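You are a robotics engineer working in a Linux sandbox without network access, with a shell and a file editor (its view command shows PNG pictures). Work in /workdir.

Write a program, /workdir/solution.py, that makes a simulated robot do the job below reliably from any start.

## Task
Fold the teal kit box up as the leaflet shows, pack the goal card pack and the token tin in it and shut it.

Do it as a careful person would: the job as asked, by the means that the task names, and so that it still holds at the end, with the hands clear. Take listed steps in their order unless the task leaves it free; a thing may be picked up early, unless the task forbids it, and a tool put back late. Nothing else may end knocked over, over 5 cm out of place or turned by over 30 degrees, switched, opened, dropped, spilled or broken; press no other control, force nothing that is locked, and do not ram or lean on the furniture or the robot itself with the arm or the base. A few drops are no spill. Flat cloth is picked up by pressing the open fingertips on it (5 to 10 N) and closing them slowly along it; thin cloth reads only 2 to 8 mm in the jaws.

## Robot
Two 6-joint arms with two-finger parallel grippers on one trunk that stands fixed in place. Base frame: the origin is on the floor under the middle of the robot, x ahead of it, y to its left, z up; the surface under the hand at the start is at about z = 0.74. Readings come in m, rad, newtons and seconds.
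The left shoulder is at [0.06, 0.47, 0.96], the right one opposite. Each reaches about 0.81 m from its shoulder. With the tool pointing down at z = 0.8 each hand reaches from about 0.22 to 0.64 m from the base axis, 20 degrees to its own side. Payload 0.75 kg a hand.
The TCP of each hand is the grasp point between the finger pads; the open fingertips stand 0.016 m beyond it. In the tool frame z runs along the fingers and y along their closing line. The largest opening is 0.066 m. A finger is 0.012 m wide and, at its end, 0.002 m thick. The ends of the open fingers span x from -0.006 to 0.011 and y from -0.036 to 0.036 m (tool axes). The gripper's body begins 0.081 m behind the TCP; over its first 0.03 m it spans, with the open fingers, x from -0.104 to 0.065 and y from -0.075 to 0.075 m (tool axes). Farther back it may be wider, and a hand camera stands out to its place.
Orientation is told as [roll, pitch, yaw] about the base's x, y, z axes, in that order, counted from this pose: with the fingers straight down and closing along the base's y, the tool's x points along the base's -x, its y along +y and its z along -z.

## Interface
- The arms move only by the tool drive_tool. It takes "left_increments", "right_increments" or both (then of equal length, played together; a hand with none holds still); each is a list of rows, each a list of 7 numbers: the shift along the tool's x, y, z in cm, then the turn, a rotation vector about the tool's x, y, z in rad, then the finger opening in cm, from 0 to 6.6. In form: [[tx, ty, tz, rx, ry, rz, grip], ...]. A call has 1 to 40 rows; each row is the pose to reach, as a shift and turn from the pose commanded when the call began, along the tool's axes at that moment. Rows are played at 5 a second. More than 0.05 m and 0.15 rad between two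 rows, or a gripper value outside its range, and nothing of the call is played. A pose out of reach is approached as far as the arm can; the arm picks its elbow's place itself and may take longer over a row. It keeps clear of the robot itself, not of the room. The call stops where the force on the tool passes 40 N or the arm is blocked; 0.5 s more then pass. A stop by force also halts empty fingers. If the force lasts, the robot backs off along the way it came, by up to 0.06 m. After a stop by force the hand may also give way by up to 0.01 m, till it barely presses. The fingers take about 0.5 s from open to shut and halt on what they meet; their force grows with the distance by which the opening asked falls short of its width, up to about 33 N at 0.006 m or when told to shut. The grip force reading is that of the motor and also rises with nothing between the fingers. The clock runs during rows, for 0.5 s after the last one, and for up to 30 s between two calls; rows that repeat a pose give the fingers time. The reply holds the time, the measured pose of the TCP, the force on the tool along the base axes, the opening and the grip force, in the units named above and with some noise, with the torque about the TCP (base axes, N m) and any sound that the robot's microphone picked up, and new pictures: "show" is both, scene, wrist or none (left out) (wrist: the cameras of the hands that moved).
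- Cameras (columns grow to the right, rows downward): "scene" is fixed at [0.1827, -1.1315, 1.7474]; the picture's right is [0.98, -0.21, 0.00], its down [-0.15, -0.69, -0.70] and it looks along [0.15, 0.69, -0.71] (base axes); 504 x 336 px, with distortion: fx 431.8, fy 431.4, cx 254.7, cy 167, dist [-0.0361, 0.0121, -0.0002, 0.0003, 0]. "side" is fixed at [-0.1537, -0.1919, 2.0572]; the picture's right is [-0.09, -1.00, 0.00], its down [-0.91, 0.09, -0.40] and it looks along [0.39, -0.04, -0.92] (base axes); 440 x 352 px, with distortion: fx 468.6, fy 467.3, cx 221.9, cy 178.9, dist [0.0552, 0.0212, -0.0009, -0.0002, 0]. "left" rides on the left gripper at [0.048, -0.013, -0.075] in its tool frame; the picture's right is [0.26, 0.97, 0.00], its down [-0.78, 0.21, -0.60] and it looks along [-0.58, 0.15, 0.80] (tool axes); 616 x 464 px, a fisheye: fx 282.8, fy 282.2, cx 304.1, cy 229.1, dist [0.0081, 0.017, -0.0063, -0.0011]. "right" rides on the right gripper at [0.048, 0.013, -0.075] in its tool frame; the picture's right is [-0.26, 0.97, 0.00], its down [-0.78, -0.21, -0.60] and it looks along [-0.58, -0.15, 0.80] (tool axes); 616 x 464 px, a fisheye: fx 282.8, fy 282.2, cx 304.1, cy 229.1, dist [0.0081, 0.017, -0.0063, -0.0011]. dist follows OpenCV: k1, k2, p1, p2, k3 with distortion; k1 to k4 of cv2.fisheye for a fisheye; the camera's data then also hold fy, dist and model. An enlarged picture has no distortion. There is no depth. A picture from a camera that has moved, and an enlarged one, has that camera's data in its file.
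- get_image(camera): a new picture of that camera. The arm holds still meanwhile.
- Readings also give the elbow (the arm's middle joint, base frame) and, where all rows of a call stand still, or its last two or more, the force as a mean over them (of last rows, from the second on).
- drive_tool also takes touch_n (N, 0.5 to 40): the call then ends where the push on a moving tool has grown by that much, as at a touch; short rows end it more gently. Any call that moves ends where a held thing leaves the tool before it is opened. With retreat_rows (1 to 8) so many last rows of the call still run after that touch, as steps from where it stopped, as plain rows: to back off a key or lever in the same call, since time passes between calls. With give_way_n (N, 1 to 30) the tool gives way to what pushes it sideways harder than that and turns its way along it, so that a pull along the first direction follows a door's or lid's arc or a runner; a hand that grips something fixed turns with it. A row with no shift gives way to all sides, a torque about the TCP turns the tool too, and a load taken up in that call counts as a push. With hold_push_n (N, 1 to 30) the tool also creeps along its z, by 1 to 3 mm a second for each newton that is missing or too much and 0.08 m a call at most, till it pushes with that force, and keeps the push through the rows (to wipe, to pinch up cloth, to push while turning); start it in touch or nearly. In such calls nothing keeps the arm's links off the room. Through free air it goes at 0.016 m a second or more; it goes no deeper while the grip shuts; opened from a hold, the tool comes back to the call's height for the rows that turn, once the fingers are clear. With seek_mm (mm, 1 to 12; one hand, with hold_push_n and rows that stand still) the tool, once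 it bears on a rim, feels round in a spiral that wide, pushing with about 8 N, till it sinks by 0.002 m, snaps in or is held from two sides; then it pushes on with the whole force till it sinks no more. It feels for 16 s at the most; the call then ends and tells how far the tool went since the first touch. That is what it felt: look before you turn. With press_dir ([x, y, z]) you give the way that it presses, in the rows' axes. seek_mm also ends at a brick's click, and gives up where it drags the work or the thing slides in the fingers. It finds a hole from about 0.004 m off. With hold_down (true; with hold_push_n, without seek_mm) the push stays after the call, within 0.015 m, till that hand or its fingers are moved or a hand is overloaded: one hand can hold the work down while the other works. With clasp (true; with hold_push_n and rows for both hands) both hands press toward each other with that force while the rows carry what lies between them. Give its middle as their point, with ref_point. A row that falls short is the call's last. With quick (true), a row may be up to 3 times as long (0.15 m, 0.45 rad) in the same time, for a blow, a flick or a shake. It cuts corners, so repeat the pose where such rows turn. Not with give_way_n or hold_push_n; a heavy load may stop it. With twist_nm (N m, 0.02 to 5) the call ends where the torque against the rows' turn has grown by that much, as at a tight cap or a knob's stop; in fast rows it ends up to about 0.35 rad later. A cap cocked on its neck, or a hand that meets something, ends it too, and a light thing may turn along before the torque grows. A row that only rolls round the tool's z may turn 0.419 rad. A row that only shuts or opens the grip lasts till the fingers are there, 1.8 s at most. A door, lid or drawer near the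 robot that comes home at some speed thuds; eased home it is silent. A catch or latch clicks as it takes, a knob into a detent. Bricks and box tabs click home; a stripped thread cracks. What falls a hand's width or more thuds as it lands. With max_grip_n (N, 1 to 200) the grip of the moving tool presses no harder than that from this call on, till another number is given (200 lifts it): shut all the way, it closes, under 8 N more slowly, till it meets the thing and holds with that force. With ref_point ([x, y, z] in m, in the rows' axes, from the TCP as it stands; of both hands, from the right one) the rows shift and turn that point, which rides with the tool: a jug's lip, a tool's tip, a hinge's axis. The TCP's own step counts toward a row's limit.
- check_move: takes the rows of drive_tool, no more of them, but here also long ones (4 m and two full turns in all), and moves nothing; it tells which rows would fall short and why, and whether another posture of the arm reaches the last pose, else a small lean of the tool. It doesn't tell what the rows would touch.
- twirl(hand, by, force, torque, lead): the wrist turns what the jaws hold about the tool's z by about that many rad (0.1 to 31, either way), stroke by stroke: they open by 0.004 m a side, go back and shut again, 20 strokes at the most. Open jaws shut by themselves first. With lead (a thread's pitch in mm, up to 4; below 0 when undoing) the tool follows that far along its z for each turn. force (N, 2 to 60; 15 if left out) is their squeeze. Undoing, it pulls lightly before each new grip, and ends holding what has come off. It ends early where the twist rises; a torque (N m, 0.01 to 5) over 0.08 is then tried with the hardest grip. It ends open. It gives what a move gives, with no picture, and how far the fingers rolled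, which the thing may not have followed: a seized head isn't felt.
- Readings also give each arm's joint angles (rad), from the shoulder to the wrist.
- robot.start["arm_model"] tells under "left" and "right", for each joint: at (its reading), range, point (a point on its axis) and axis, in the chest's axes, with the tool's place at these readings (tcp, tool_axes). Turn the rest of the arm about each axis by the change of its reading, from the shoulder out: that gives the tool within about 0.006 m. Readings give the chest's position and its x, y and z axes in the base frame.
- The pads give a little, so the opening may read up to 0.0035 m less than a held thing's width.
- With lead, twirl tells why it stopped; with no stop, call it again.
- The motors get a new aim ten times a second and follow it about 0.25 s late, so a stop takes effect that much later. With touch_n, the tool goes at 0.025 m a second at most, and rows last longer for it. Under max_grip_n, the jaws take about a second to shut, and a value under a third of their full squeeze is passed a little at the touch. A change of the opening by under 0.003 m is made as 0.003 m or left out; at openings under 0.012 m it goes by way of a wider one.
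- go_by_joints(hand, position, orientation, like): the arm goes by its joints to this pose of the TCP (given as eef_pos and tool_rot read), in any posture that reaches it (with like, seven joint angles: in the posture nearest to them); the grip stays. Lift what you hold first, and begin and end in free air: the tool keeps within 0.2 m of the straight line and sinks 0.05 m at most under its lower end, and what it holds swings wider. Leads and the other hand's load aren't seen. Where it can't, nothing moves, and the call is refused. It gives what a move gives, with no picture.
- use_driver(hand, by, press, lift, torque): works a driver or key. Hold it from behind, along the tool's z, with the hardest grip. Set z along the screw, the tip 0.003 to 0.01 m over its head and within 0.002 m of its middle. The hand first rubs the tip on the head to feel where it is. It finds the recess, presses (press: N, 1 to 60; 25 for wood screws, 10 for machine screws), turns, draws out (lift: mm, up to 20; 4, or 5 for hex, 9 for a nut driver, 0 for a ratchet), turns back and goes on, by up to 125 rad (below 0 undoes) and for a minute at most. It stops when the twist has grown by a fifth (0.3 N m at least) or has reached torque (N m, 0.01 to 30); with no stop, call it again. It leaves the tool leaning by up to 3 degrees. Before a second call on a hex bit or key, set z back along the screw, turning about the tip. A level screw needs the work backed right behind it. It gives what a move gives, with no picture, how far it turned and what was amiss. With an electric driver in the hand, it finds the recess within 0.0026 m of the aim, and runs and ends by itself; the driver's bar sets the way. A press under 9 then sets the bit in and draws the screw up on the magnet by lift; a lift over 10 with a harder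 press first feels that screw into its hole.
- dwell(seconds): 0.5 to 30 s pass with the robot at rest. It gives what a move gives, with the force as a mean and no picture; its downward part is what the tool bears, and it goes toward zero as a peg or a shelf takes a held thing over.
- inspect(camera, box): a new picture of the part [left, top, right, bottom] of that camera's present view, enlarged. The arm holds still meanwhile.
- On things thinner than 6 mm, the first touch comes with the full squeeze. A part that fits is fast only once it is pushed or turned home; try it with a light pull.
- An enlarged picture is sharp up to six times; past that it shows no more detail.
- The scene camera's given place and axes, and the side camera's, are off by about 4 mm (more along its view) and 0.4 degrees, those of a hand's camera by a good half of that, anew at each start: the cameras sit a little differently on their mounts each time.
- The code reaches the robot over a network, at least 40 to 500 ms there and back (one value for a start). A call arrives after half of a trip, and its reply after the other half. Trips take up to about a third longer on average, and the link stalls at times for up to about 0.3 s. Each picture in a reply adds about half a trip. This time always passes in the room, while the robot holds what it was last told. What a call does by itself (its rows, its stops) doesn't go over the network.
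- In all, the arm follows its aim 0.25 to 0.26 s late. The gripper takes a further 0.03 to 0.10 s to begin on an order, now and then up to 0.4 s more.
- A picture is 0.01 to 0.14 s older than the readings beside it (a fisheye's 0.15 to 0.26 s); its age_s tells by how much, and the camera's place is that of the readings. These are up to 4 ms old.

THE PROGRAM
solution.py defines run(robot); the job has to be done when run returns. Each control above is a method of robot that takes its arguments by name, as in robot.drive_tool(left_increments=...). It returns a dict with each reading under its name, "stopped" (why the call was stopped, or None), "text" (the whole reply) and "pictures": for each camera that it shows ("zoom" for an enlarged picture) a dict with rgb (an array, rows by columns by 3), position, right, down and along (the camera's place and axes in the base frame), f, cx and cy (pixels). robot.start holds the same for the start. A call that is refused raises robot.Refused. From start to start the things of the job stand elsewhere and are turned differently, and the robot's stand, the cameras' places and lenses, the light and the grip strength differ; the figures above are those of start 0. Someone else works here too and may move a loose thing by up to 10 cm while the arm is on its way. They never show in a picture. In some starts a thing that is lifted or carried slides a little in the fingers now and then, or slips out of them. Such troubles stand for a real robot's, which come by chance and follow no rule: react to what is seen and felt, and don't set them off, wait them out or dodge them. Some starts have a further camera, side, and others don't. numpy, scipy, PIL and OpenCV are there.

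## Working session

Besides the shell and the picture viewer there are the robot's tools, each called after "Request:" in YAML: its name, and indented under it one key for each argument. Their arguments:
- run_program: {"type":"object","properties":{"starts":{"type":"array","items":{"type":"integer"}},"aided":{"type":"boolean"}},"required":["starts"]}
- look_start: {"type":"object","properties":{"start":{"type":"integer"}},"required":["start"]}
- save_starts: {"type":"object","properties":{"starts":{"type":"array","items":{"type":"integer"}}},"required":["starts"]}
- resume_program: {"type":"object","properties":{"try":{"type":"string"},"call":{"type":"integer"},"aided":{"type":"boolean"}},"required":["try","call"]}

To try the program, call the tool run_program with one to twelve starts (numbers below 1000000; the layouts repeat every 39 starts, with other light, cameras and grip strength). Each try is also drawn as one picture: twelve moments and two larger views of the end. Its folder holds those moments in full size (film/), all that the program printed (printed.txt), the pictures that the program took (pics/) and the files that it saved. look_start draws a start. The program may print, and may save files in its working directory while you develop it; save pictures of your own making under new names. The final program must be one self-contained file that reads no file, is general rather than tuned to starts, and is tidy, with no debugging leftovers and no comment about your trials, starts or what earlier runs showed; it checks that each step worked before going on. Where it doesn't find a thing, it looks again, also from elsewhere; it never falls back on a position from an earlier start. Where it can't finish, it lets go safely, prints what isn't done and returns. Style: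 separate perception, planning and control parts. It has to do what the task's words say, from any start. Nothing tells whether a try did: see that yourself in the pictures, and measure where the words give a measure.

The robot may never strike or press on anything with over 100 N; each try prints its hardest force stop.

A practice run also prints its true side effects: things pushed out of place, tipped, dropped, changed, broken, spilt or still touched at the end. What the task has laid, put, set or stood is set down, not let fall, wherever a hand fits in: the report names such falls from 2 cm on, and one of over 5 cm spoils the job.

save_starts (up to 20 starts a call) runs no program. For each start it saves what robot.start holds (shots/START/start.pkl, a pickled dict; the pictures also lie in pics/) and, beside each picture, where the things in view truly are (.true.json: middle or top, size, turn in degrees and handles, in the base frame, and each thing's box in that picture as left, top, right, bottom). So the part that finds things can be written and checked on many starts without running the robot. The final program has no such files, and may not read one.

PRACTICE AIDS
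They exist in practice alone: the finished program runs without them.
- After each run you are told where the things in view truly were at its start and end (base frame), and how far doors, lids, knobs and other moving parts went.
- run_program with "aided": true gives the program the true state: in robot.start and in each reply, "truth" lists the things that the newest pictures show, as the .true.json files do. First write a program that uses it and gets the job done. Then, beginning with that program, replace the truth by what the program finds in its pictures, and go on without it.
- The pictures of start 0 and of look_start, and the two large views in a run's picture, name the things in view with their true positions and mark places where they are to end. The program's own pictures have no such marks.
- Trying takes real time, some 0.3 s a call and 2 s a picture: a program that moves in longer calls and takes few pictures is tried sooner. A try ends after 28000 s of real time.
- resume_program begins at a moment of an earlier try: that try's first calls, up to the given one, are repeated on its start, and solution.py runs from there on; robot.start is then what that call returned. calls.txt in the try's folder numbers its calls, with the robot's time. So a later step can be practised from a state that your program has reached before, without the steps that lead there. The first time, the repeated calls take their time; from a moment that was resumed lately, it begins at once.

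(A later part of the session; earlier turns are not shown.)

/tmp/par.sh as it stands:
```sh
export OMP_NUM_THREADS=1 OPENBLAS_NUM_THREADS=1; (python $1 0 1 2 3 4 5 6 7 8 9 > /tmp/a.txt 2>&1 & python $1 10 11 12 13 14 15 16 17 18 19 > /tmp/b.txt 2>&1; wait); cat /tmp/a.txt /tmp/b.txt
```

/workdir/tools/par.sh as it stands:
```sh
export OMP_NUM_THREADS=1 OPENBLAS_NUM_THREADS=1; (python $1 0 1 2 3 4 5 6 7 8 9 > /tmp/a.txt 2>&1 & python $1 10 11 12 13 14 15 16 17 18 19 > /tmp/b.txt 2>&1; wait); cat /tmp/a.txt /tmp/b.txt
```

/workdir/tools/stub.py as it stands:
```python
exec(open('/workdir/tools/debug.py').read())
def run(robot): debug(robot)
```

```bash
cd /workdir && cat src/24_calib.py src/26_scene.py; cat tools/debug.py
```

```text
def sight_blank(view, blank, search):
    """Where a camera is in the frame of the flat blank, with a weight for that pose; None if unclear."""
    if search:
        blank = locate_box([view], blank, 60, 14)
    reaches = (16, 10, 6, 4, 2, 2) if search else (8, 5, 3, 2, 2)
    fit = fit_box([view], blank, np.full(len(blank.state), 1e-3), reaches, (30, 0.1))
    if fit.matched.sum() < 70:
        return None
    lever = np.cross(np.eye(3), 110 * view.axes[:, 2]).T
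    wobble = np.block([[0.5 * np.eye(3), 0.002 * lever], [np.zeros((3, 3)), 0.002 * np.eye(3)]])
    noise = 0.4 * np.linalg.inv(fit.information + 1e-6 * np.eye(6)) + wobble @ wobble.T
    return blank.to_own(view.place), blank.axes.T @ view.axes, np.linalg.inv(np.linalg.cholesky(noise))


def calibrate(pictures, calibrations, blank):
    """Fit both arms' calibrations and the place of the flat blank to pictures of it.

    Returns the blank and the share of the pictures that agree with the result.
    """
    spread = np.tile(Calibration.SPREAD, 2)

    def misfits(values, sightings):
        box, rows = Box(values[:3]), []
        calibrations[LEFT].errors, calibrations[RIGHT].errors = values[3:].reshape(2, -1)
        for view, (place, axes, weight) in sightings:
            model_place, model_axes = calibrations[view.hand].camera(view.joints)
            rows.append(weight @ np.r_[box.to_base(place) - model_place,
                                       rotation_vector(box.axes @ axes @ model_axes.T)])
        return np.r_[np.ravel(rows), values[3:] / spread]

    values = np.r_[blank.place, calibrations[LEFT].errors, calibrations[RIGHT].errors]
    for search in (True, False):
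        views = [View(picture, calibrations[hand]) for hand, picture in pictures]
        sightings = [(view, seen) for view in views if (seen := sight_blank(view, blank, search))]
        for loss, scale in (("soft_l1", 3), ("cauchy", 4)):
            values = least_squares(misfits, values, x_scale=np.r_[5, 5, 1, spread], loss=loss, f_scale=scale,
                                   args=(sightings,), max_nfev=25).x
        blank = Box(values[:3])
        sizes = length(misfits(values, sightings)[:6 * len(sightings)].reshape(-1, 6))
    return blank, (sizes < 7).sum() / len(pictures)


def plane(xs, ys, height=0.0):
    x, y = np.meshgrid(xs, ys, indexing="ij")
    return np.dstack([x, y, np.full(x.shape, TABLE + height)])


def colours(view, points):
    """The colours at points in the base frame; NaN where the camera doesn't see them."""
    pixels = view.project(points)
    rgb = np.stack([view.read(view.rgb[..., k], pixels) for k in range(3)], -1) + 1
    return np.where(view.read(view.known, pixels)[..., None] > 0.99, rgb, np.nan)


def wood_colour(views, blank):
    """The table's colour round the blank."""
    points = plane(*[np.arange(-150, 151, 6) + c for c in blank.place[:2]])
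    rgb = np.vstack([colours(view, points).reshape(-1, 3) for view in views])
    return np.median(rgb[rgb[:, 0] > rgb[:, 1]], 0)


def find_room(views, blank):
    """Find where the wooden top gives way to the pale wall and to the leaflet."""
    xs, ys = np.arange(220, 820, 3.0), np.arange(-500, 460, 3.0)
    votes = 0
    for view in views:
        rgb = colours(view, plane(xs, ys)) / view.wood
        teal = rgb[..., 1] > 1.6 * rgb[..., 0]
        votes = votes + np.where(np.isnan(rgb[..., 0]) | teal, 0, np.where(rgb[..., 2] > 1.25 * rgb[..., 0], -1, 1))
    wood = np.sign(votes) + 0.05

    def border(steps, profile):
        return steps[np.cumsum(profile).argmax()] + 1.5 * np.sign(steps[1] - steps[0])

    def band(steps, low, high):
        return (steps > low) & (steps < high)

    middle = blank.place[1]
    far = border(xs, wood[:, band(ys, middle - 10, middle + 120)].mean(1))
    left, right = ys > middle, ys < middle + 50
    end = border(ys[left], wood[band(xs, far - 70, far - 15)].mean(0)[left])
    edge = border(ys[right][::-1], wood[band(xs, far - 190, far - 90)].mean(0)[right][::-1])
    foot = border(xs, wood[:, band(ys, edge - 110, edge - 15)].mean(1))
    return Room(far, end, foot, edge)


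def thing_colour(view, thing):
    """How much each pixel looks like the tin's yellow top or the orange pack, from 0 to 1."""
    red, green, blue = np.moveaxis((view.rgb + 1) / view.wood, -1, 0)
    if thing.round:
        like = np.minimum((0.22 + 0.64 * green / red - blue / green) / 0.16, (green / red - 0.9) / 0.08)
        like = np.minimum(like, (1.6 - green / red) / 0.15)
    else:
        like = (0.9 - green / red) / 0.16
    like = np.clip(np.minimum(like, (view.rgb[..., 0] - 35) / 20), 0, 1).astype(np.float32)
    return cv2.morphologyEx(like, cv2.MORPH_CLOSE, np.ones((7, 7), np.uint8))


def spot_thing(views, maps, thing, xs, ys):
    """The place in a region at which the pictures show the most of the thing's colour."""
    points = plane(xs, ys, thing.base + THING_HEIGHT)
    pixels = [view.project(points) for view in views]
    seen = sum(view.read(view.known, p) for view, p in zip(views, pixels))
    colour = sum(view.read(view.known * like, p) for view, like, p in zip(views, maps, pixels))
    share = cv2.GaussianBlur(colour, (0, 0), 4) / (cv2.GaussianBlur(seen, (0, 0), 4) + 0.25)
    return points.reshape(-1, 3)[share.argmax(), :2]


def rim_agreement(view, like, thing, places, width, box):
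    """For each place, the sum of the colour steps across the thing's outline, and the weight of what is in view."""
    inner, outer = (thing.rim(inset + 3 * thing.round) for inset in (width, -width))
    on_edge = np.abs(inner / (*(thing.half - width), np.inf)) > 0.999
    facing = outer - inner if thing.round else np.sign(inner) * on_edge
    inner, outer, facing = (points @ about(2, -places[:, 2]) for points in (inner, outer, facing))
    shift = np.c_[places[:, :2], np.full(len(places), TABLE)][:, None]
    if not thing.round:
        shift = shift - THING_HEIGHT * UP * (((view.place - inner - shift) * facing).sum(-1, keepdims=True) > 0)
    inner, outer = inner + shift, outer + shift
    middle = inner[len(inner) // 2]
    clear = ~hidden(middle, -1, view.place, *box.frames())
    inner, outer = view.project(inner), view.project(outer)
    weight = view.read(view.known, inner) * view.read(view.known, outer) * clear
    return (weight * (view.read(like, inner) - view.read(like, outer))).sum(1), weight.sum(1)


def find_thing(views, thing, box, room, near=None):
    """Find a thing on the table or in the box, or only near its last place; None if it isn't clearly seen."""
    maps = [thing_colour(view, thing) for view in views]
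    if near:
        xs, ys = (np.arange(-near, near + 1, 3.0) + c for c in thing.place[:2])
    else:
        xs, ys = np.arange(170, room.far, 3.0), np.arange(-560, room.end, 3.0)
    place = vec(*spot_thing(views, maps, thing, xs, ys), 0)
    on_box = thing.moved(place, 0).distance(box.points()).min() < -1
    thing = thing.moved(place, CARD * on_box)
    for step, reach, turn, count, width in ((6, 6, 15, 6, 6), (2, 3, 4, 3, 4), (0.7, 3, 1.3, 3, 3)):
        shifts = np.arange(-reach, reach + 1) * step
        turns = [0] if thing.round else np.arange(-count, count + 1) * turn
        places = place + np.array(list(product(shifts, shifts, turns)))
        steps, weights = np.sum([rim_agreement(view, like, thing, places, width, box)
                                 for view, like in zip(views, maps)], 0)
        best = (steps - 0.4 * weights).argmax()
        place = places[best]
    return thing.moved(place) if steps[best] > 0.55 * weights[best] and weights[best] > 28 else None
exec(open('/workdir/tools/lib.py').read())
import copy,traceback,types
OPT=dict(truth_angles=False,stop=99,verbose=(),resume=None,first=None)
SHORT={'front wall':'fw','wall top':'wt','inner wall':'iw','back wall':'bw','lid':'lid','flap':'flap','far side':'Fs','near side':'Ns','far front ear':'Ffe','near front ear':'Nfe','far back ear':'Fbe','near back ear':'Nbe','far wing':'Fw','near wing':'Nw'}
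def tname(h): return 'teal kit box '+h.replace('far','right').replace('near','left').replace('wing','lid wing').replace('flap','lid flap')
I=lambda a: ' '.join('%d'%round(x) for x in a)
class Spy:
    def __init__(s,r): s.r=r; s.start=r.start; s.Refused=r.Refused; s.T={}; s.age={}; s.n=0; s.t=r.start['t']; s.note(r.start)
    def note(s,r):
        s.t=r.get('t',s.t)
        for t in r.get('truth',[]): s.T[t['name']]=t; s.age[t['name']]=s.t
        for l in r.get('text','').split('\n'):
            if 'out of reach' in l: print('   !',s.t,l[:170])
        odd=[k for k in r if not k.startswith(('left','right','chest')) and k not in('stopped','text','t','pictures','truth','heard','arm_model','taken','stops so far','head pan, tilt')]
        if odd and s.n: print('   keys',s.t,[(k[:60],str(r[k])[:60]) for k in odd])
        if r.get('heard'): print('   heard',s.t,str(r['heard'])[:80])
        return r
    def __getattr__(s,k):
        def f(**a): s.n+=1; return s.note(getattr(s.r,k)(**a))
        return f
    def angle(s,h,fresh=3): n=tname(h); return s.T[n]['now'] if n in s.T and s.t-s.age[n]<fresh else None
    def angles(s,hs,fresh=3): return ' '.join('%s=%s'%(SHORT[h],'?' if s.angle(h,fresh) is None else round(s.angle(h,fresh))) for h in hs)
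    def box(s): b=s.T.get('teal kit box'); return '(%s z%d t%d)'%(I(place_of(b)),b['centre'][2]*1000-741,b['tilt']) if b else ''
_photograph,_look,_fold,_slide_box,_shift,_survey,_play,_track,_pack=Job.photograph,Job.look,Job.fold,Job.slide_box,Job.shift_thing,Job.survey,Hands.play,track_box,Job.pack
LOG=[]; PICS=[]
def photograph(s,*ways): P=_photograph(s,*ways); PICS.extend(P); return P
def track_box(views,guess,loose=(),*a,**k):
    R=JOB.hands.robot; true={h:R.angle(h,6) for h in HINGES}
    LOG.append(dict(t=R.t,pics=PICS[-len(views):],guess=guess.state.copy(),loose=list(loose),true=true,T=copy.deepcopy(R.T),before=JOB.box.state.copy())); del PICS[:-8]
    b=_track(views,guess,loose,*a,**k)
    bad=['%s=%d/%d'%(SHORT[h],b[h],true[h]) if true[h] is not None else '%s=%d'%(SHORT[h],b[h]) for h in HINGES if h in loose or (true[h] is not None and h not in b.held() and (abs(true[h]-b[h])>7.5 or abs(true[h]-guess[h])>9))]
    print('  %.0f see (%s) moved (%s) true%s'%(R.t,I(b.place),I(b.place-guess.place),R.box()),*bad,'s%d'%(100*teal_share(views,b)))
    if OPT['truth_angles']:
        b=b.folded({h:guess[h] if a is None else a for h,a in true.items()}); b=fit_box(views,b,np.r_[20,20,8,np.full(len(HINGES),.3)],(6,4,3,2)).box
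    return b
_check=Job.check_box
def check_box(s,pictures):
    V=s.views(pictures); f=locate_box(V,s.box,108,14,2); a,b,d=teal_share(V,s.box),teal_share(V,f),length(f.place[:2]-s.box.place[:2])
    HOV.append((s.finished,s.box.state.copy(),[s.hands.robot.t],a,b,d,[teal_share(V,s.box.moved(s.box.place+(40*cos(k),40*sin(k),0))) for k in(0,90,180,270)]))
    if b-a>.05: print('  hover %d>%d d%d'%(100*a,100*b,d))
    _check(s,pictures)
Job.check_box=check_box; HOV=[]
def mark(s,name):
    R=s.hands.robot; st=dict(box=s.box.state.copy(),room=tuple(s.room),things={n:(t.place,t.base) for n,t in s.things.items()},finished=s.finished,
        cal={h:vars(c) for h,c in s.calibrations.items()},arms={h:{k:tuple(v) if k=='command' else v for k,v in vars(a).items() if k!='calibration'} for h,a in s.hands.arms.items()},pose={h:tuple(p) for h,p in s.hands.pose.items()},extra={k:getattr(s,k) for k in getattr(s,'KEEP',())})
    MARKS[round(R.t,2)]=(name,copy.deepcopy(st)); save()
def save(all=False): pickle.dump(MARKS,open('marks.pkl','wb')); all and pickle.dump(HOV,open('hov.pkl','wb')); all and pickle.dump((LOG,{h:vars(c) for h,c in JOB.calibrations.items()}),open('looks.pkl','wb'))
def restore(s,st):
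    s.box=Box(st['box']); s.room=Room(*st['room']); s.finished=st['finished']; s.planner=Planner(s.room); vars(s).update(st['extra'])
    for n,(p,b) in st['things'].items(): s.things[n]=s.things[n].moved(p,b)
    for h in HANDS: vars(s.calibrations[h]).update(st['cal'][h]); vars(s.hands.arms[h]).update(st['arms'][h]); s.hands.pose[h]=Pose(*st['pose'][h]); a=s.hands.arms[h]; a.command=Pose(*a.command[:2],OPEN,np.zeros(3),TIP)
class Enough(Exception): pass
def once(job):
    st=STAGES[job.finished]; job.hands.work=job.box; OPT['verbose']=(job.finished,); job.attempt(st.act,job.hands,0); job.look(st.expected(job.box),st.goals)
def staged(f):
    def g(s,stages):
        mark(s,'%d %s'%(s.finished,stages[0].name))
        if s.finished>=OPT['stop']: raise Enough
        print('%d %s'%(s.finished,stages[0].name)); f(s,stages)
    return g
_act=Stage.act
def act(s,hands,more=0):
    if isinstance(hands,Hands): mark(JOB,'%d act'%JOB.finished); print('  act m%d more %d'%(JOB.planner.margin(s,JOB.box.place,JOB.loose_things()),more)); hands.verbose=list(dict.fromkeys(list(s.goals)+OPT.get('watch',[]))) if JOB.finished in OPT['verbose'] else None
    try: return _act(s,hands,more)
    finally: hands.verbose=None
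def play(s,paths,**o):
    v=getattr(s,'verbose',None)
    try: _play(s,paths,**o)
    finally:
        R=s.robot; TR.write('%d %.1f %s '%(R.n,R.t,next((f.name for f in traceback.extract_stack()[::-1] if f.name not in('play','move','go','travel','approach','g','<lambda>')),''))+' '.join('%s(%s)e(%s)f(%s)w%d F(%s)g%d'%(h[0],I(s.aim(h)),I(s.tip(h)-s.aim(h)),I(s.pose[h].force@s.work.axes),s.width(h),I(vec(*s.reply[h+'_force'])@s.work.axes),s.reply[h+'_finger_force']) for h in paths)+(' STOP '+s.reply['stopped'][:32] if s.reply.get('stopped') else '')+'\n')
        if v:
            R=s.robot; [R.get_image(camera=c) for c in OPT.get('camera',RIGHT).split()]; b=R.T.get('teal kit box')
            print('    %.1f'%R.t,*['%s(%s)e(%s)f(%s)w%d'%(h[0],I(s.aim(h)),I(s.tip(h)-s.aim(h)),I(s.pose[h].force@s.work.axes),s.width(h))+OPT.get('forces',0)*(' F(%s)g%d'%(I(vec(*s.reply[h+'_force'])@s.work.axes),s.reply[h+'_finger_force'])) for h in paths],R.angles(v,1.5),R.box())
def slide_box(s,place,*a): print('  slide to (%s)'%I(place)); return _slide_box(s,place,*a)
def loud(f,key):
    def g(hands,*a,**k):
        hands.verbose=OPT.get('watch',['lid']) if key in OPT['verbose'] and isinstance(hands,Hands) else None
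        try: return f(hands,*a,**k)
        finally: hands.verbose=None
    return g
slide,transfer,tow=loud(slide,'slide'),loud(transfer,'transfer'),loud(tow,'tow')
def shift_thing(s,x):
    mark(s,'%d shift'%s.finished); print('  %s %s %s p%d (%s)>(%s) m%d'%(x.thing.name,x.hold.hand,'grip' if x.hold.grips else 'press',tilt(x.hold),I(x.thing.place),I(x.place),x.score)); _shift(s,x)
    t=s.things[x.thing.name]; T=s.hands.robot.T.get(t.name); print('   now (%s) own (%s)'%(I(t.place),I(s.box.to_own(t.origin))),'true (%s) z%d'%(I(place_of(T)),T['centre'][2]*1000-749) if T else '')
def survey(s): _survey(s); print('%.0f room'%s.hands.robot.t,I(s.room),'box',I(s.box.place),s.hands.robot.box(),*['(%s)'%I(t.place) for t in s.things.values()])
Job.photograph,Job.fold,Job.pack,Job.slide_box,Job.shift_thing,Job.survey,Hands.play,Stage.act=photograph,staged(_fold),staged(_pack),slide_box,shift_thing,survey,play,act
def debug(robot,**opt):
    global JOB,MARKS,TR
    TR=open('trace.txt','w',buffering=1)
    OPT.update(opt); sys.stdout=open('out.txt','w',buffering=1); R=Spy(robot); MARKS={}; t0=time.time()
    if R.t>1:
        import glob; here=np.r_[tuple(tool_pose(R.start,h)[0] for h in HANDS)]
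        Ms=[pickle.load(open(f,'rb')) for r in OPT['resume'].split() for f in glob.glob('/workdir/runs/%s*/marks.pkl'%r)]
        off=lambda M,t: abs(t-R.t)+length(np.r_[tuple(M[t][1]['pose'][h][0] for h in HANDS)]-here)/200
        M,k=min(((M,t) for M in Ms for t in M),key=lambda p:off(*p)); assert abs(k-R.t)<.6,(k,R.t)
        R.start=dict(R.start,pictures=start(0)['pictures']); JOB=Job(R); restore(JOB,M[k][1]); MARKS={t:v for t,v in M.items() if t<=k}
    else: JOB=Job(R)
    try: (OPT['first'] or Job.work)(JOB); print('DONE')
    except Enough: pass
    except Exception as e: print('EXC',repr(e)[:300],[(f.name,f.lineno) for f in traceback.extract_tb(e.__traceback__)][1:])
    save(True); print('t %.0f wall %.0f cpu %.0f calls %d'%(R.t,time.time()-t0,time.process_time(),R.n))
```

```bash
cd /workdir && cp tools/stub.py solution.py && timeout 560 bash tools/par.sh tools/flow.py 2>&1 | tail -22 | cut -c1-200
```

```text
0 > 0> 1> 2 3:m6> 4 5> 6> 7>>> 8>(h0) 9> 10 11 12 pack>[gr27][tl27] 14 6s
1 > 0> 1>(h-7) 2 3:m5> 4 5> 6>(h-1) 7>>> 8> 9> 10 11 12 pack>[grP35 52 -14][gr0][tl14] 14 9s
2 > 0> 1> 2> 3> 4> 5> 6> 7>>> 8> 9> 10 11 12 pack>[gr27][tl40] 14 7s
3 [gl40 60 6]> 0> 1> 2 3> 4 5> 6> 7>>> 8:m6>(h-6) 9> 10 11 12 pack>[gl40 46 -6][gr0][tl14] 14 12s
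4 [tr50 30 -30][gr0 32 -40]> 0> 1> 2> 3>> 4> 5> 6>> 7>>> 8> 9> 10 11> 12 pack>[gr0][tr0] 14 8s
5 [tr50 28 -34][gr14m1 30 -44]> 0> 1>>>(h-7) 2>(h-5) 3:m6>> 4> 5> 6>> 7>>> 8:m-2> 9> 10 11> 12 pack>[gr0][tr14] 14 9s
6 > 0 1> 2 3> 4> 5> 6> 7>> 8> 9> 10 11 12 pack>[grP35 52 -14][gr0][tl27]> 14 11s
7 > 0 1> 2 3> 4> 5> 6> 7>> 8> 9> 10 11 12 pack>[grP35m0 52 -14][gr0][tl27]> 14 11s
8 [tl50 56 12][gr0 32 -36]> 0> 1> 2> 3:m6>> 4> 5> 6>> 7>>> 8:m0> 9> 10 11> 12 pack>[gr0][tl50m-5 46 14][tl0] 14 12s
9 [tl50 56 22][gl40 52 -6]> 0:m7> 1> 2>(sw2) 3:m2> 4> 5>(sw1) 6:m-2>(h-2) 7>(RM7)>(RM7)> 8:m-4> 9> 10 11> 12 pack>[gl40 46 6][gl0][tl50m-7 42 28][tl14] 14 25s
10 [gr27m-4 30 -30]> 0> 1>(h-4) 2>(h-6) 3> 4:m7 5> 6>(h-7) 7>>> 8:m5> 9> 10 11> 12 pack>[gr0][tl14] 14 6s
11 > 0 1> 2 3> 4 5> 6> 7>> 8> 9> 10 11 12 pack>[grP35 52 -14][gr0][tl27] 14 9s
12 > 0 1> 2 3 4> 5> 6> 7>> 8> 9> 10 11 12 pack>[gl27 54 18][gl0][tr27]> 14 14s
13 > 0> 1>(h-3) 2> 3> 4:m2> 5> 6:m6> 7>> 8:m7> 9> 10 11 12 pack>[gl40 52 14][gl0m-1][tr14] 14 21s
14 [tl50 58 14]>(h-8) 0> 1> 2 3:m6> 4> 5> 6> 7>>> 8:m7> 9> 10 11 12 pack>[glP35 48 10][gl14][tl14 50 6][tl14] 14 16s
15 [gr27 36 -34][tl27 58 10]> 0> 1> 2> 3> 4 5> 6> 7>>> 8> 9> 10 11 12 pack>[gr0][tl27 52 10][tl14] 14 13s
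16 [gr14m-8 30 -32][tl50 54 -4]> 0> 1> 2> 3:m5> 4> 5> 6> 7>>> 8:m-1> 9> 10 11> 12 pack>[gr0][tl50m1 46 2][tl14] 14 11s
17 > 0 1> 2 3> 4 5> 6 7>>> 8> 9> 10 11 12 pack>[gr14][tr40 54 -8][tr14]> 14 12s
18 > 0 1> 2 3> 4 5> 6> 7>> 8> 9> 10 11 12 pack>[grP35 56 -22][gr0][tr14]> 14 12s
19 > 0> 1>(h-7) 2:m7 3:m7> 4> 5> 6:m3>(h-4) 7>(h-4)>> 8:m5>(h0) 9> 10 11 12 pack>[glP14 50 12][gl14][tl14 50 24][tl14] 14 16s
```

Request:
run_program:
  starts: [9,11,7,18,41,42,43,44,49,51,52,54]
  aided: true

```text
start 9: the program ran to its end; ended at 1477 s after 511 calls; force stops 2, the hardest at 40 N; side effects: none; picture: runs/096_start9/film.png
truly, at the start (base frame, m): teal kit box middle [0.279, 0.116, 0.741], turned 17.0 degrees; goal card pack middle [0.518, 0.02, 0.749], turned -123.0 degrees; teal kit box inside top [0.278, 0.118, 0.743], turned 17.0 degrees; token tin middle [0.437, 0.2, 0.749], turned -169.0 degrees; teal kit box inner wall middle [0.319, -0.02, 0.741], turned to -0.0 degrees (shut 90.0, open 0.0); teal kit box wall top middle [0.312, 0.003, 0.741], turned to -0.0 degrees (shut 90.0, open 0.0); teal kit box front wall middle [0.305, 0.027, 0.741], turned to -0.0 degrees (shut 90.0, open 0.0); teal kit box right front ear middle [0.407, 0.055, 0.741], turned to -0.0 degrees (shut 90.0, open 0.0); teal kit box left front ear middle [0.205, -0.005, 0.741], turned to -0.0 degrees (shut 90.0, open 0.0); teal kit box right side middle [0.38, 0.146, 0.741], turned to 0.0 degrees (shut 90.0, open 0.0); teal kit box left side middle [0.177, 0.086, 0.741], turned to 0.0 degrees (shut 90.0, open 0.0); teal kit box back wall middle [0.252, 0.206, 0.741], turned to -0.0 degrees (shut 90.0, open 0.0); teal kit box right back ear middle [0.353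, 0.235, 0.741], turned to 0.0 degrees (shut 90.0, open 0.0); teal kit box right lid wing middle [0.318, 0.32, 0.741], turned to 0.0 degrees (shut 90.0, open 0.0); teal kit box left back ear middle [0.151, 0.175, 0.741], turned to 0.0 degrees (shut 90.0, open 0.0); teal kit box lid middle [0.227, 0.29, 0.741], turned to -0.0 degrees (shut 90.0, open 0.0)
truly, at the end (base frame, m): teal kit box middle [0.308, 0.041, 0.741], turned 6.0 degrees; goal card pack middle [0.334, 0.041, 0.752], turned -173.0 degrees; teal kit box inside top [0.308, 0.043, 0.743], turned 6.0 degrees; token tin middle [0.27, 0.041, 0.752], turned -22.0 degrees; teal kit box wall top middle [0.316, -0.027, 0.785], turned to 82.2 degrees (shut 90.0, open 0.0); teal kit box front wall middle [0.316, -0.03, 0.763], turned to 89.4 degrees (shut 90.0, open 0.0); teal kit box inner wall middle [0.315, -0.023, 0.764], turned to 96.7 degrees (shut 90.0, open 0.0); teal kit box lid flap middle [0.315, -0.018, 0.761], turned to 84.0 degrees (shut 90.0, open 0.0); teal kit box right back ear middle [0.361, 0.116, 0.763], turned to 89.3 degrees (shut 90.0, open 0.0); teal kit box back wall middle [0.301, 0.114, 0.763], turned to 87.3 degrees (shut 90.0, open 0.0); teal kit box lid middle [0.308, 0.049, 0.781], turned to 95.5 degrees (shut 90.0, open 0.0); teal kit box right lid wing middle [0.387, 0.055, 0.765], turned to 91.4 degrees (shut 90.0, open 0.0); teal kit box right side middle [0.392, 0.05, 0.763], turned to 89.7 degrees (shut 90.0, open 0.0); teal kit box left back ear middle [0.242, 0.103, 0.763], turned to 89.5 degrees (shut 90.0, open 0.0); teal kit box left lid wing middle [0.23, 0.038, 0.765], turned to 93.0 degrees (shut 90.0, open 0.0); teal kit box left side middle [0.225, 0.033, 0.763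], turned to 89.7 degrees (shut 90.0, open 0.0)
truly, parts that move: teal kit box inner wall turns from 90 (shut) to 0 (open) degrees: -0 at the start, -0 to 124.1 on the way, 96.7 at the end; teal kit box wall top turns from 90 (shut) to 0 (open) degrees: -0 at the start, -0.1 to 82.3 on the way, 82.2 at the end; teal kit box front wall turns from 90 (shut) to 0 (open) degrees: -0 at the start, -3.2 to 91.4 on the way, 89.4 at the end; teal kit box right front ear turns from 90 (shut) to 0 (open) degrees: -0 at the start, -20.1 to 149.4 on the way, 89.5 at the end; teal kit box left front ear turns from 90 (shut) to 0 (open) degrees: -0 at the start, -15.6 to 146.8 on the way, 89.5 at the end; teal kit box right side turns from 90 (shut) to 0 (open) degrees: 0 at the start, 0 to 144 on the way, 89.7 at the end; teal kit box left side turns from 90 (shut) to 0 (open) degrees: 0 at the start, 0 to 143.9 on the way, 89.7 at the end; teal kit box back wall turns from 90 (shut) to 0 (open) degrees: -0 at the start, -2.6 to 90.7 on the way, 87.3 at the end

start 11: the program ran to its end; ended at 1035 s after 391 calls; force stops 0; side effects: none; picture: runs/096_start11/film.png
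truly, at the start (base frame, m): teal kit box middle [0.345, -0.057, 0.741], turned 25.0 degrees; goal card pack middle [0.598, -0.099, 0.749], turned -1.0 degrees; teal kit box inside top [0.345, -0.055, 0.743], turned 25.0 degrees; token tin middle [0.567, 0.051, 0.749], turned -147.0 degrees; teal kit box right lid wing middle [0.354, 0.15, 0.741], turned to 0.0 degrees (shut 90.0, open 0.0); teal kit box lid middle [0.269, 0.108, 0.741], turned to -0.0 degrees (shut 90.0, open 0.0); teal kit box right back ear middle [0.402, 0.072, 0.741], turned to 0.0 degrees (shut 90.0, open 0.0); teal kit box lid flap middle [0.233, 0.183, 0.741], turned to 0.0 degrees (shut 90.0, open 0.0); teal kit box back wall middle [0.306, 0.028, 0.741], turned to -0.0 degrees (shut 90.0, open 0.0); teal kit box front wall middle [0.385, -0.141, 0.741], turned to -0.0 degrees (shut 90.0, open 0.0); teal kit box left front ear middle [0.29, -0.188, 0.741], turned to -0.0 degrees (shut 90.0, open 0.0); teal kit box wall top middle [0.395, -0.164, 0.741], turned to -0.0 degrees (shut 90.0, open 0.0); teal kit box left side middle [0.249, -0.101, 0.741], turned to 0.0 degrees (shut 90.0, open 0.0); teal kit box inner wall middle [0.406, -0.186, 0.741], turned to 0.0 degrees (shut 90.0, open 0.0); teal kit box left lid wing middle [0.181, 0.07, 0.741], turned to 0.0 degrees (shut 90.0, open 0.0); teal kit box right side middle [0.441, -0.012, 0.741], turned to 0.0 degrees (shut 90.0, open 0.0)
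truly, at the end (base frame, m): teal kit box middle [0.344, -0.017, 0.741], turned 0.0 degrees; goal card pack middle [0.366, -0.022, 0.752], turned 0.0 degrees; teal kit box inside top [0.344, -0.016, 0.743], turned 0.0 degrees; token tin middle [0.305, -0.019, 0.752], turned 63.0 degrees; teal kit box wall top middle [0.344, -0.086, 0.785], turned to 85.7 degrees (shut 90.0, open 0.0); teal kit box right front ear middle [0.401, -0.086, 0.763], turned to 89.5 degrees (shut 90.0, open 0.0); teal kit box front wall middle [0.344, -0.089, 0.763], turned to 89.3 degrees (shut 90.0, open 0.0); teal kit box inner wall middle [0.344, -0.082, 0.764], turned to 93.3 degrees (shut 90.0, open 0.0); teal kit box lid flap middle [0.344, -0.078, 0.763], turned to 84.7 degrees (shut 90.0, open 0.0); teal kit box right back ear middle [0.403, 0.051, 0.763], turned to 89.3 degrees (shut 90.0, open 0.0); teal kit box back wall middle [0.343, 0.055, 0.763], turned to 87.2 degrees (shut 90.0, open 0.0); teal kit box lid middle [0.344, -0.01, 0.782], turned to 94.8 degrees (shut 90.0, open 0.0); teal kit box left front ear middle [0.287, -0.086, 0.763], turned to 89.5 degrees (shut 90.0, open 0.0); teal kit box right lid wing middle [0.423, -0.012, 0.766], turned to 90.5 degrees (shut 90.0, open 0.0); teal kit box right side middle [0.428, -0.017, 0.763], turned to 89.6 degrees (shut 90.0, open 0.0); teal kit box left back ear middle [0.284, 0.051, 0.763], turned to 89.3 degrees (shut 90.0, open 0.0)
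truly, parts that move: teal kit box right lid wing turns from 90 (shut) to 0 (open) degrees: 0 at the start, 0 to 172 on the way, 90.5 at the end; teal kit box lid turns from 90 (shut) to 0 (open) degrees: -0 at the start, -0 to 94.8 on the way, 94.8 at the end; teal kit box right back ear turns from 90 (shut) to 0 (open) degrees: 0 at the start, -13.6 to 158.9 on the way, 89.3 at the end; teal kit box lid flap turns from 90 (shut) to 0 (open) degrees: 0 at the start, 0 to 129.3 on the way, 84.7 at the end; teal kit box back wall turns from 90 (shut) to 0 (open) degrees: -0 at the start, -1.6 to 91.6 on the way, 87.2 at the end; teal kit box front wall turns from 90 (shut) to 0 (open) degrees: -0 at the start, -3 to 92.9 on the way, 89.3 at the end; teal kit box left front ear turns from 90 (shut) to 0 (open) degrees: -0 at the start, -14.4 to 145 on the way, 89.5 at the end; teal kit box wall top turns from 90 (shut) to 0 (open) degrees: -0 at the start, -0.2 to 86.4 on the way, 85.7 at the end

start 7: the program ran to its end; ended at 1178 s after 433 calls; force stops 1, the hardest at 40 N; side effects: none; picture: runs/096_start7/film.png
truly, at the start (base frame, m): teal kit box middle [0.387, -0.099, 0.741], turned 33.0 degrees; goal card pack middle [0.629, -0.067, 0.749], turned -169.0 degrees; teal kit box inside top [0.387, -0.098, 0.743], turned 33.0 degrees; token tin middle [0.546, 0.045, 0.749], turned 108.0 degrees; teal kit box left front ear middle [0.352, -0.237, 0.741], turned to -0.0 degrees (shut 90.0, open 0.0); teal kit box inner wall middle [0.466, -0.219, 0.741], turned to 0.0 degrees (shut 90.0, open 0.0); teal kit box wall top middle [0.452, -0.198, 0.741], turned to -0.0 degrees (shut 90.0, open 0.0); teal kit box front wall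 middle [0.439, -0.177, 0.741], turned to -0.0 degrees (shut 90.0, open 0.0); teal kit box left side middle [0.299, -0.157, 0.741], turned to 0.0 degrees (shut 90.0, open 0.0); teal kit box right front ear middle [0.528, -0.121, 0.741], turned to -0.0 degrees (shut 90.0, open 0.0); box leaflet middle [0.582, -0.512, 0.873], turned -89.0 degrees; teal kit box right side middle [0.476, -0.041, 0.741], turned to 0.0 degrees (shut 90.0, open 0.0); teal kit box left back ear middle [0.249, -0.08, 0.741], turned to 0.0 degrees (shut 90.0, open 0.0); teal kit box back wall middle [0.336, -0.021, 0.741], turned to -0.0 degrees (shut 90.0, open 0.0); teal kit box right back ear middle [0.425, 0.036, 0.741], turned to 0.0 degrees (shut 90.0, open 0.0)
truly, at the end (base frame, m): teal kit box middle [0.34, -0.018, 0.741], turned 0.0 degrees; goal card pack middle [0.363, -0.018, 0.752], turned 178.0 degrees; teal kit box inside top [0.34, -0.016, 0.743], turned 0.0 degrees; token tin middle [0.304, -0.022, 0.752], turned -11.0 degrees; teal kit box wall top middle [0.34, -0.086, 0.785], turned to 86.8 degrees (shut 90.0, open 0.0); teal kit box right front ear middle [0.397, -0.086, 0.763], turned to 89.5 degrees (shut 90.0, open 0.0); teal kit box front wall middle [0.34, -0.089, 0.763], turned to 89.3 degrees (shut 90.0, open 0.0); teal kit box inner wall middle [0.34, -0.082, 0.764], turned to 92.3 degrees (shut 90.0, open 0.0); teal kit box lid flap middle [0.34, -0.078, 0.761], turned to 83.9 degrees (shut 90.0, open 0.0); teal kit box right back ear middle [0.399, 0.051, 0.763], turned to 89.3 degrees (shut 90.0, open 0.0); teal kit box back wall middle [0.34, 0.055, 0.763], turned to 87.2 degrees (shut 90.0, open 0.0); teal kit box lid middle [0.34, -0.01, 0.781], turned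 to 95.6 degrees (shut 90.0, open 0.0); teal kit box left front ear middle [0.283, -0.086, 0.763], turned to 89.5 degrees (shut 90.0, open 0.0); teal kit box right side middle [0.424, -0.017, 0.763], turned to 89.7 degrees (shut 90.0, open 0.0); teal kit box right lid wing middle [0.42, -0.012, 0.765], turned to 87.5 degrees (shut 90.0, open 0.0); teal kit box left back ear middle [0.28, 0.051, 0.763], turned to 89.3 degrees (shut 90.0, open 0.0)
truly, parts that move: teal kit box left front ear turns from 90 (shut) to 0 (open) degrees: -0 at the start, -16.2 to 149.7 on the way, 89.5 at the end; teal kit box inner wall turns from 90 (shut) to 0 (open) degrees: 0 at the start, 0 to 125 on the way, 92.3 at the end; teal kit box wall top turns from 90 (shut) to 0 (open) degrees: -0 at the start, -0.2 to 87.4 on the way, 86.8 at the end; teal kit box front wall turns from 90 (shut) to 0 (open) degrees: -0 at the start, -2.4 to 91.9 on the way, 89.3 at the end; teal kit box left side turns from 90 (shut) to 0 (open) degrees: 0 at the start, 0 to 144.2 on the way, 89.7 at the end; teal kit box right front ear turns from 90 (shut) to 0 (open) degrees: -0 at the start, -22.7 to 153.8 on the way, 89.5 at the end; teal kit box right side turns from 90 (shut) to 0 (open) degrees: 0 at the start, 0 to 145.6 on the way, 89.7 at the end; teal kit box left back ear turns from 90 (shut) to 0 (open) degrees: 0 at the start, -22.3 to 164.7 on the way, 89.3 at the end

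start 18: the program ran to its end; ended at 1095 s after 404 calls; force stops 0; side effects: none; picture: runs/096_start18/film.png
truly, at the start (base frame, m): teal kit box middle [0.33, -0.159, 0.741], turned 16.0 degrees; goal card pack middle [0.601, -0.222, 0.749], turned -164.0 degrees; teal kit box inside top [0.329, -0.157, 0.743], turned 16.0 degrees; token tin middle [0.567, -0.105, 0.749], turned 20.0 degrees; teal kit box right lid wing middle [0.371, 0.044, 0.741], turned to 0.0 degrees (shut 90.0, open 0.0); teal kit box right back ear middle [0.405, -0.041, 0.741], turned to 0.0 degrees (shut 90.0, open 0.0); teal kit box lid middle [0.28, 0.015, 0.741], turned to -0.0 degrees (shut 90.0, open 0.0); teal kit box back wall middle [0.304, -0.069, 0.741], turned to -0.0 degrees (shut 90.0, open 0.0); teal kit box lid flap middle [0.256, 0.095, 0.741], turned to 0.0 degrees (shut 90.0, open 0.0); teal kit box right side middle [0.431, -0.13, 0.741], turned to 0.0 degrees (shut 90.0, open 0.0); teal kit box left lid wing middle [0.187, -0.009, 0.741], turned to 0.0 degrees (shut 90.0, open 0.0); teal kit box left back ear middle [0.203, -0.099, 0.741], turned to 0.0 degrees (shut 90.0, open 0.0); teal kit box inner wall middle [0.369, -0.296, 0.741], turned to 0.0 degrees (shut 90.0, open 0.0); teal kit box left side middle [0.228, -0.188, 0.741], turned to 0.0 degrees (shut 90.0, open 0.0); teal kit box wall top middle [0.363, -0.273, 0.741], turned to -0.0 degrees (shut 90.0, open 0.0); teal kit box front wall middle [0.356, -0.249, 0.741], turned to -0.0 degrees (shut 90.0, open 0.0)
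truly, at the end (base frame, m): teal kit box middle [0.341, -0.001, 0.741], turned -1.0 degrees; goal card pack middle [0.365, -0.005, 0.752], turned 177.0 degrees; teal kit box inside top [0.341, 0.001, 0.743], turned -1.0 degrees; token tin middle [0.303, -0.003, 0.752], turned -10.0 degrees; teal kit box wall top middle [0.34, -0.069, 0.785], turned to 88.0 degrees (shut 90.0, open 0.0); teal kit box right front ear middle [0.397, -0.07, 0.763], turned to 89.5 degrees (shut 90.0, open 0.0); teal kit box front wall middle [0.34, -0.072, 0.763], turned to 89.3 degrees (shut 90.0, open 0.0); teal kit box inner wall middle [0.34, -0.065, 0.764], turned to 91.1 degrees (shut 90.0, open 0.0); teal kit box lid flap middle [0.34, -0.061, 0.763], turned to 84.7 degrees (shut 90.0, open 0.0); teal kit box right back ear middle [0.401, 0.067, 0.763], turned to 89.3 degrees (shut 90.0, open 0.0); teal kit box back wall middle [0.341, 0.072, 0.763], turned to 87.2 degrees (shut 90.0, open 0.0); teal kit box lid middle [0.341, 0.007, 0.782], turned to 94.9 degrees (shut 90.0, open 0.0); teal kit box left front ear middle [0.283, -0.068, 0.763], turned to 89.5 degrees (shut 90.0, open 0.0); teal kit box right lid wing middle [0.421, 0.003, 0.766], turned to 87.5 degrees (shut 90.0, open 0.0); teal kit box right side middle [0.425, -0.002, 0.763], turned to 89.6 degrees (shut 90.0, open 0.0); teal kit box left back ear middle [0.282, 0.069, 0.763], turned to 89.3 degrees (shut 90.0, open 0.0)
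truly, parts that move: teal kit box right lid wing turns from 90 (shut) to 0 (open) degrees: 0 at the start, 0 to 166.6 on the way, 87.5 at the end; teal kit box right back ear turns from 90 (shut) to 0 (open) degrees: 0 at the start, -25.9 to 161.4 on the way, 89.3 at the end; teal kit box lid turns from 90 (shut) to 0 (open) degrees: -0 at the start, -0 to 94.9 on the way, 94.9 at the end; teal kit box back wall turns from 90 (shut) to 0 (open) degrees: -0 at the start, -7.6 to 91.7 on the way, 87.2 at the end; teal kit box lid flap turns from 90 (shut) to 0 (open) degrees: 0 at the start, 0 to 126.4 on the way, 84.7 at the end; teal kit box right side turns from 90 (shut) to 0 (open) degrees: 0 at the start, 0 to 145.4 on the way, 89.6 at the end; teal kit box left lid wing turns from 90 (shut) to 0 (open) degrees: 0 at the start, 0 to 172 on the way, 93.4 at the end; teal kit box left back ear turns from 90 (shut) to 0 (open) degrees: 0 at the start, -22.3 to 154.9 on the way, 89.3 at the end

start 41: the program ran to its end; ended at 1068 s after 391 calls; force stops 2, the hardest at 40 N; side effects: none; picture: runs/096_start41/film.png
truly, at the start (base frame, m): teal kit box middle [0.32, 0.034, 0.741], turned -37.0 degrees; goal card pack middle [0.571, -0.126, 0.749], turned -87.0 degrees; teal kit box inside top [0.321, 0.035, 0.743], turned -37.0 degrees; token tin middle [0.547, -0.004, 0.749], turned -156.0 degrees; hub disc middle [0.35, -0.9, 0.745], turned -90.0 degrees; teal kit box left side middle [0.235, 0.098, 0.741], turned to 0.0 degrees (shut 90.0, open 0.0); teal kit box left back ear middle [0.291, 0.171, 0.741], turned to 0.0 degrees (shut 90.0, open 0.0); wheel leaflet middle [0.529, -0.915, 0.873], turned -90.0 degrees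; red wedge middle [0.235, -0.929, 0.757], turned 90.0 degrees; teal kit box back wall middle [0.376, 0.108, 0.741], turned to -0.0 degrees (shut 90.0, open 0.0); teal kit box left front ear middle [0.178, 0.021, 0.741], turned to -0.0 degrees (shut 90.0, open 0.0); teal kit box front wall middle [0.263, -0.041, 0.741], turned to -0.0 degrees (shut 90.0, open 0.0); teal kit box left lid wing middle [0.354, 0.238, 0.741], turned to 0.0 degrees (shut 90.0, open 0.0); box leaflet middle [0.529, -0.475, 0.873], turned -90.0 degrees; teal kit box wall top middle [0.248, -0.06, 0.741], turned to -0.0 degrees (shut 90.0, open 0.0); teal kit box lid middle [0.429, 0.179, 0.741], turned to -0.0 degrees (shut 90.0, open 0.0)
truly, at the end (base frame, m): teal kit box middle [0.306, 0.039, 0.741], turned 0.0 degrees; goal card pack middle [0.332, 0.04, 0.752], turned 0.0 degrees; teal kit box inside top [0.306, 0.041, 0.743], turned 0.0 degrees; token tin middle [0.263, 0.042, 0.752], turned 45.0 degrees; teal kit box wall top middle [0.306, -0.029, 0.785], turned to 82.9 degrees (shut 90.0, open 0.0); teal kit box right front ear middle [0.363, -0.029, 0.763], turned to 89.5 degrees (shut 90.0, open 0.0); teal kit box front wall middle [0.306, -0.033, 0.763], turned to 89.4 degrees (shut 90.0, open 0.0); teal kit box inner wall middle [0.306, -0.025, 0.764], turned to 96.1 degrees (shut 90.0, open 0.0); teal kit box lid flap middle [0.306, -0.021, 0.761], turned to 84.1 degrees (shut 90.0, open 0.0); teal kit box back wall middle [0.306, 0.112, 0.763], turned to 87.3 degrees (shut 90.0, open 0.0); teal kit box right back ear middle [0.366, 0.108, 0.763], turned to 89.3 degrees (shut 90.0, open 0.0); teal kit box lid middle [0.306, 0.046, 0.781], turned to 95.5 degrees (shut 90.0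, open 0.0); teal kit box right side middle [0.39, 0.039, 0.763], turned to 89.7 degrees (shut 90.0, open 0.0); teal kit box right lid wing middle [0.386, 0.044, 0.765], turned to 88.1 degrees (shut 90.0, open 0.0); teal kit box left back ear middle [0.247, 0.108, 0.763], turned to 89.5 degrees (shut 90.0, open 0.0); teal kit box left lid wing middle [0.227, 0.045, 0.765], turned to 92.7 degrees (shut 90.0, open 0.0)
truly, parts that move: teal kit box left side turns from 90 (shut) to 0 (open) degrees: 0 at the start, 0 to 143.2 on the way, 89.7 at the end; teal kit box left back ear turns from 90 (shut) to 0 (open) degrees: 0 at the start, -21 to 159.5 on the way, 89.5 at the end; teal kit box back wall turns from 90 (shut) to 0 (open) degrees: -0 at the start, -1.6 to 90.6 on the way, 87.3 at the end; teal kit box left front ear turns from 90 (shut) to 0 (open) degrees: -0 at the start, -16.4 to 147.2 on the way, 89.5 at the end; teal kit box front wall turns from 90 (shut) to 0 (open) degrees: -0 at the start, -2.6 to 91 on the way, 89.4 at the end; teal kit box left lid wing turns from 90 (shut) to 0 (open) degrees: 0 at the start, 0 to 172 on the way, 92.7 at the end; teal kit box wall top turns from 90 (shut) to 0 (open) degrees: -0 at the start, -0.2 to 83 on the way, 82.9 at the end; teal kit box lid turns from 90 (shut) to 0 (open) degrees: -0 at the start, -0 to 95.5 on the way, 95.5 at the end

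start 42: the program ran to its end; ended at 1206 s after 387 calls; force stops 0; side effects: none; picture: runs/096_start42/film.png
truly, at the start (base frame, m): teal kit box middle [0.329, 0.003, 0.741], turned -13.0 degrees; goal card pack middle [0.513, -0.021, 0.749], turned -144.0 degrees; teal kit box inside top [0.329, 0.005, 0.743], turned -13.0 degrees; token tin middle [0.527, 0.134, 0.749], turned -116.0 degrees; teal kit box wall top middle [0.302, -0.112, 0.741], turned to -0.0 degrees (shut 90.0, open 0.0); teal kit box front wall middle [0.308, -0.088, 0.741], turned to -0.0 degrees (shut 90.0, open 0.0); teal kit box inner wall middle [0.297, -0.136, 0.741], turned to 0.0 degrees (shut 90.0, open 0.0); teal kit box right front ear middle [0.41, -0.114, 0.741], turned to -0.0 degrees (shut 90.0, open 0.0); teal kit box right side middle [0.432, -0.021, 0.741], turned to 0.0 degrees (shut 90.0, open 0.0); teal kit box left front ear middle [0.205, -0.066, 0.741], turned to -0.0 degrees (shut 90.0, open 0.0); teal kit box lid middle [0.37, 0.18, 0.741], turned to 0.0 degrees (shut 90.0, open 0.0); teal kit box left side middle [0.226, 0.027, 0.741], turned to 0.0 degrees (shut 90.0, open 0.0); teal kit box lid flap middle [0.389, 0.261, 0.741], turned to 0.0 degrees (shut 90.0, open 0.0); teal kit box left lid wing middle [0.277, 0.204, 0.741], turned to 0.0 degrees (shut 90.0, open 0.0); teal kit box back wall middle [0.35, 0.094, 0.741], turned to -0.0 degrees (shut 90.0, open 0.0); teal kit box right lid wing middle [0.464, 0.161, 0.741], turned to 0.0 degrees (shut 90.0, open 0.0)
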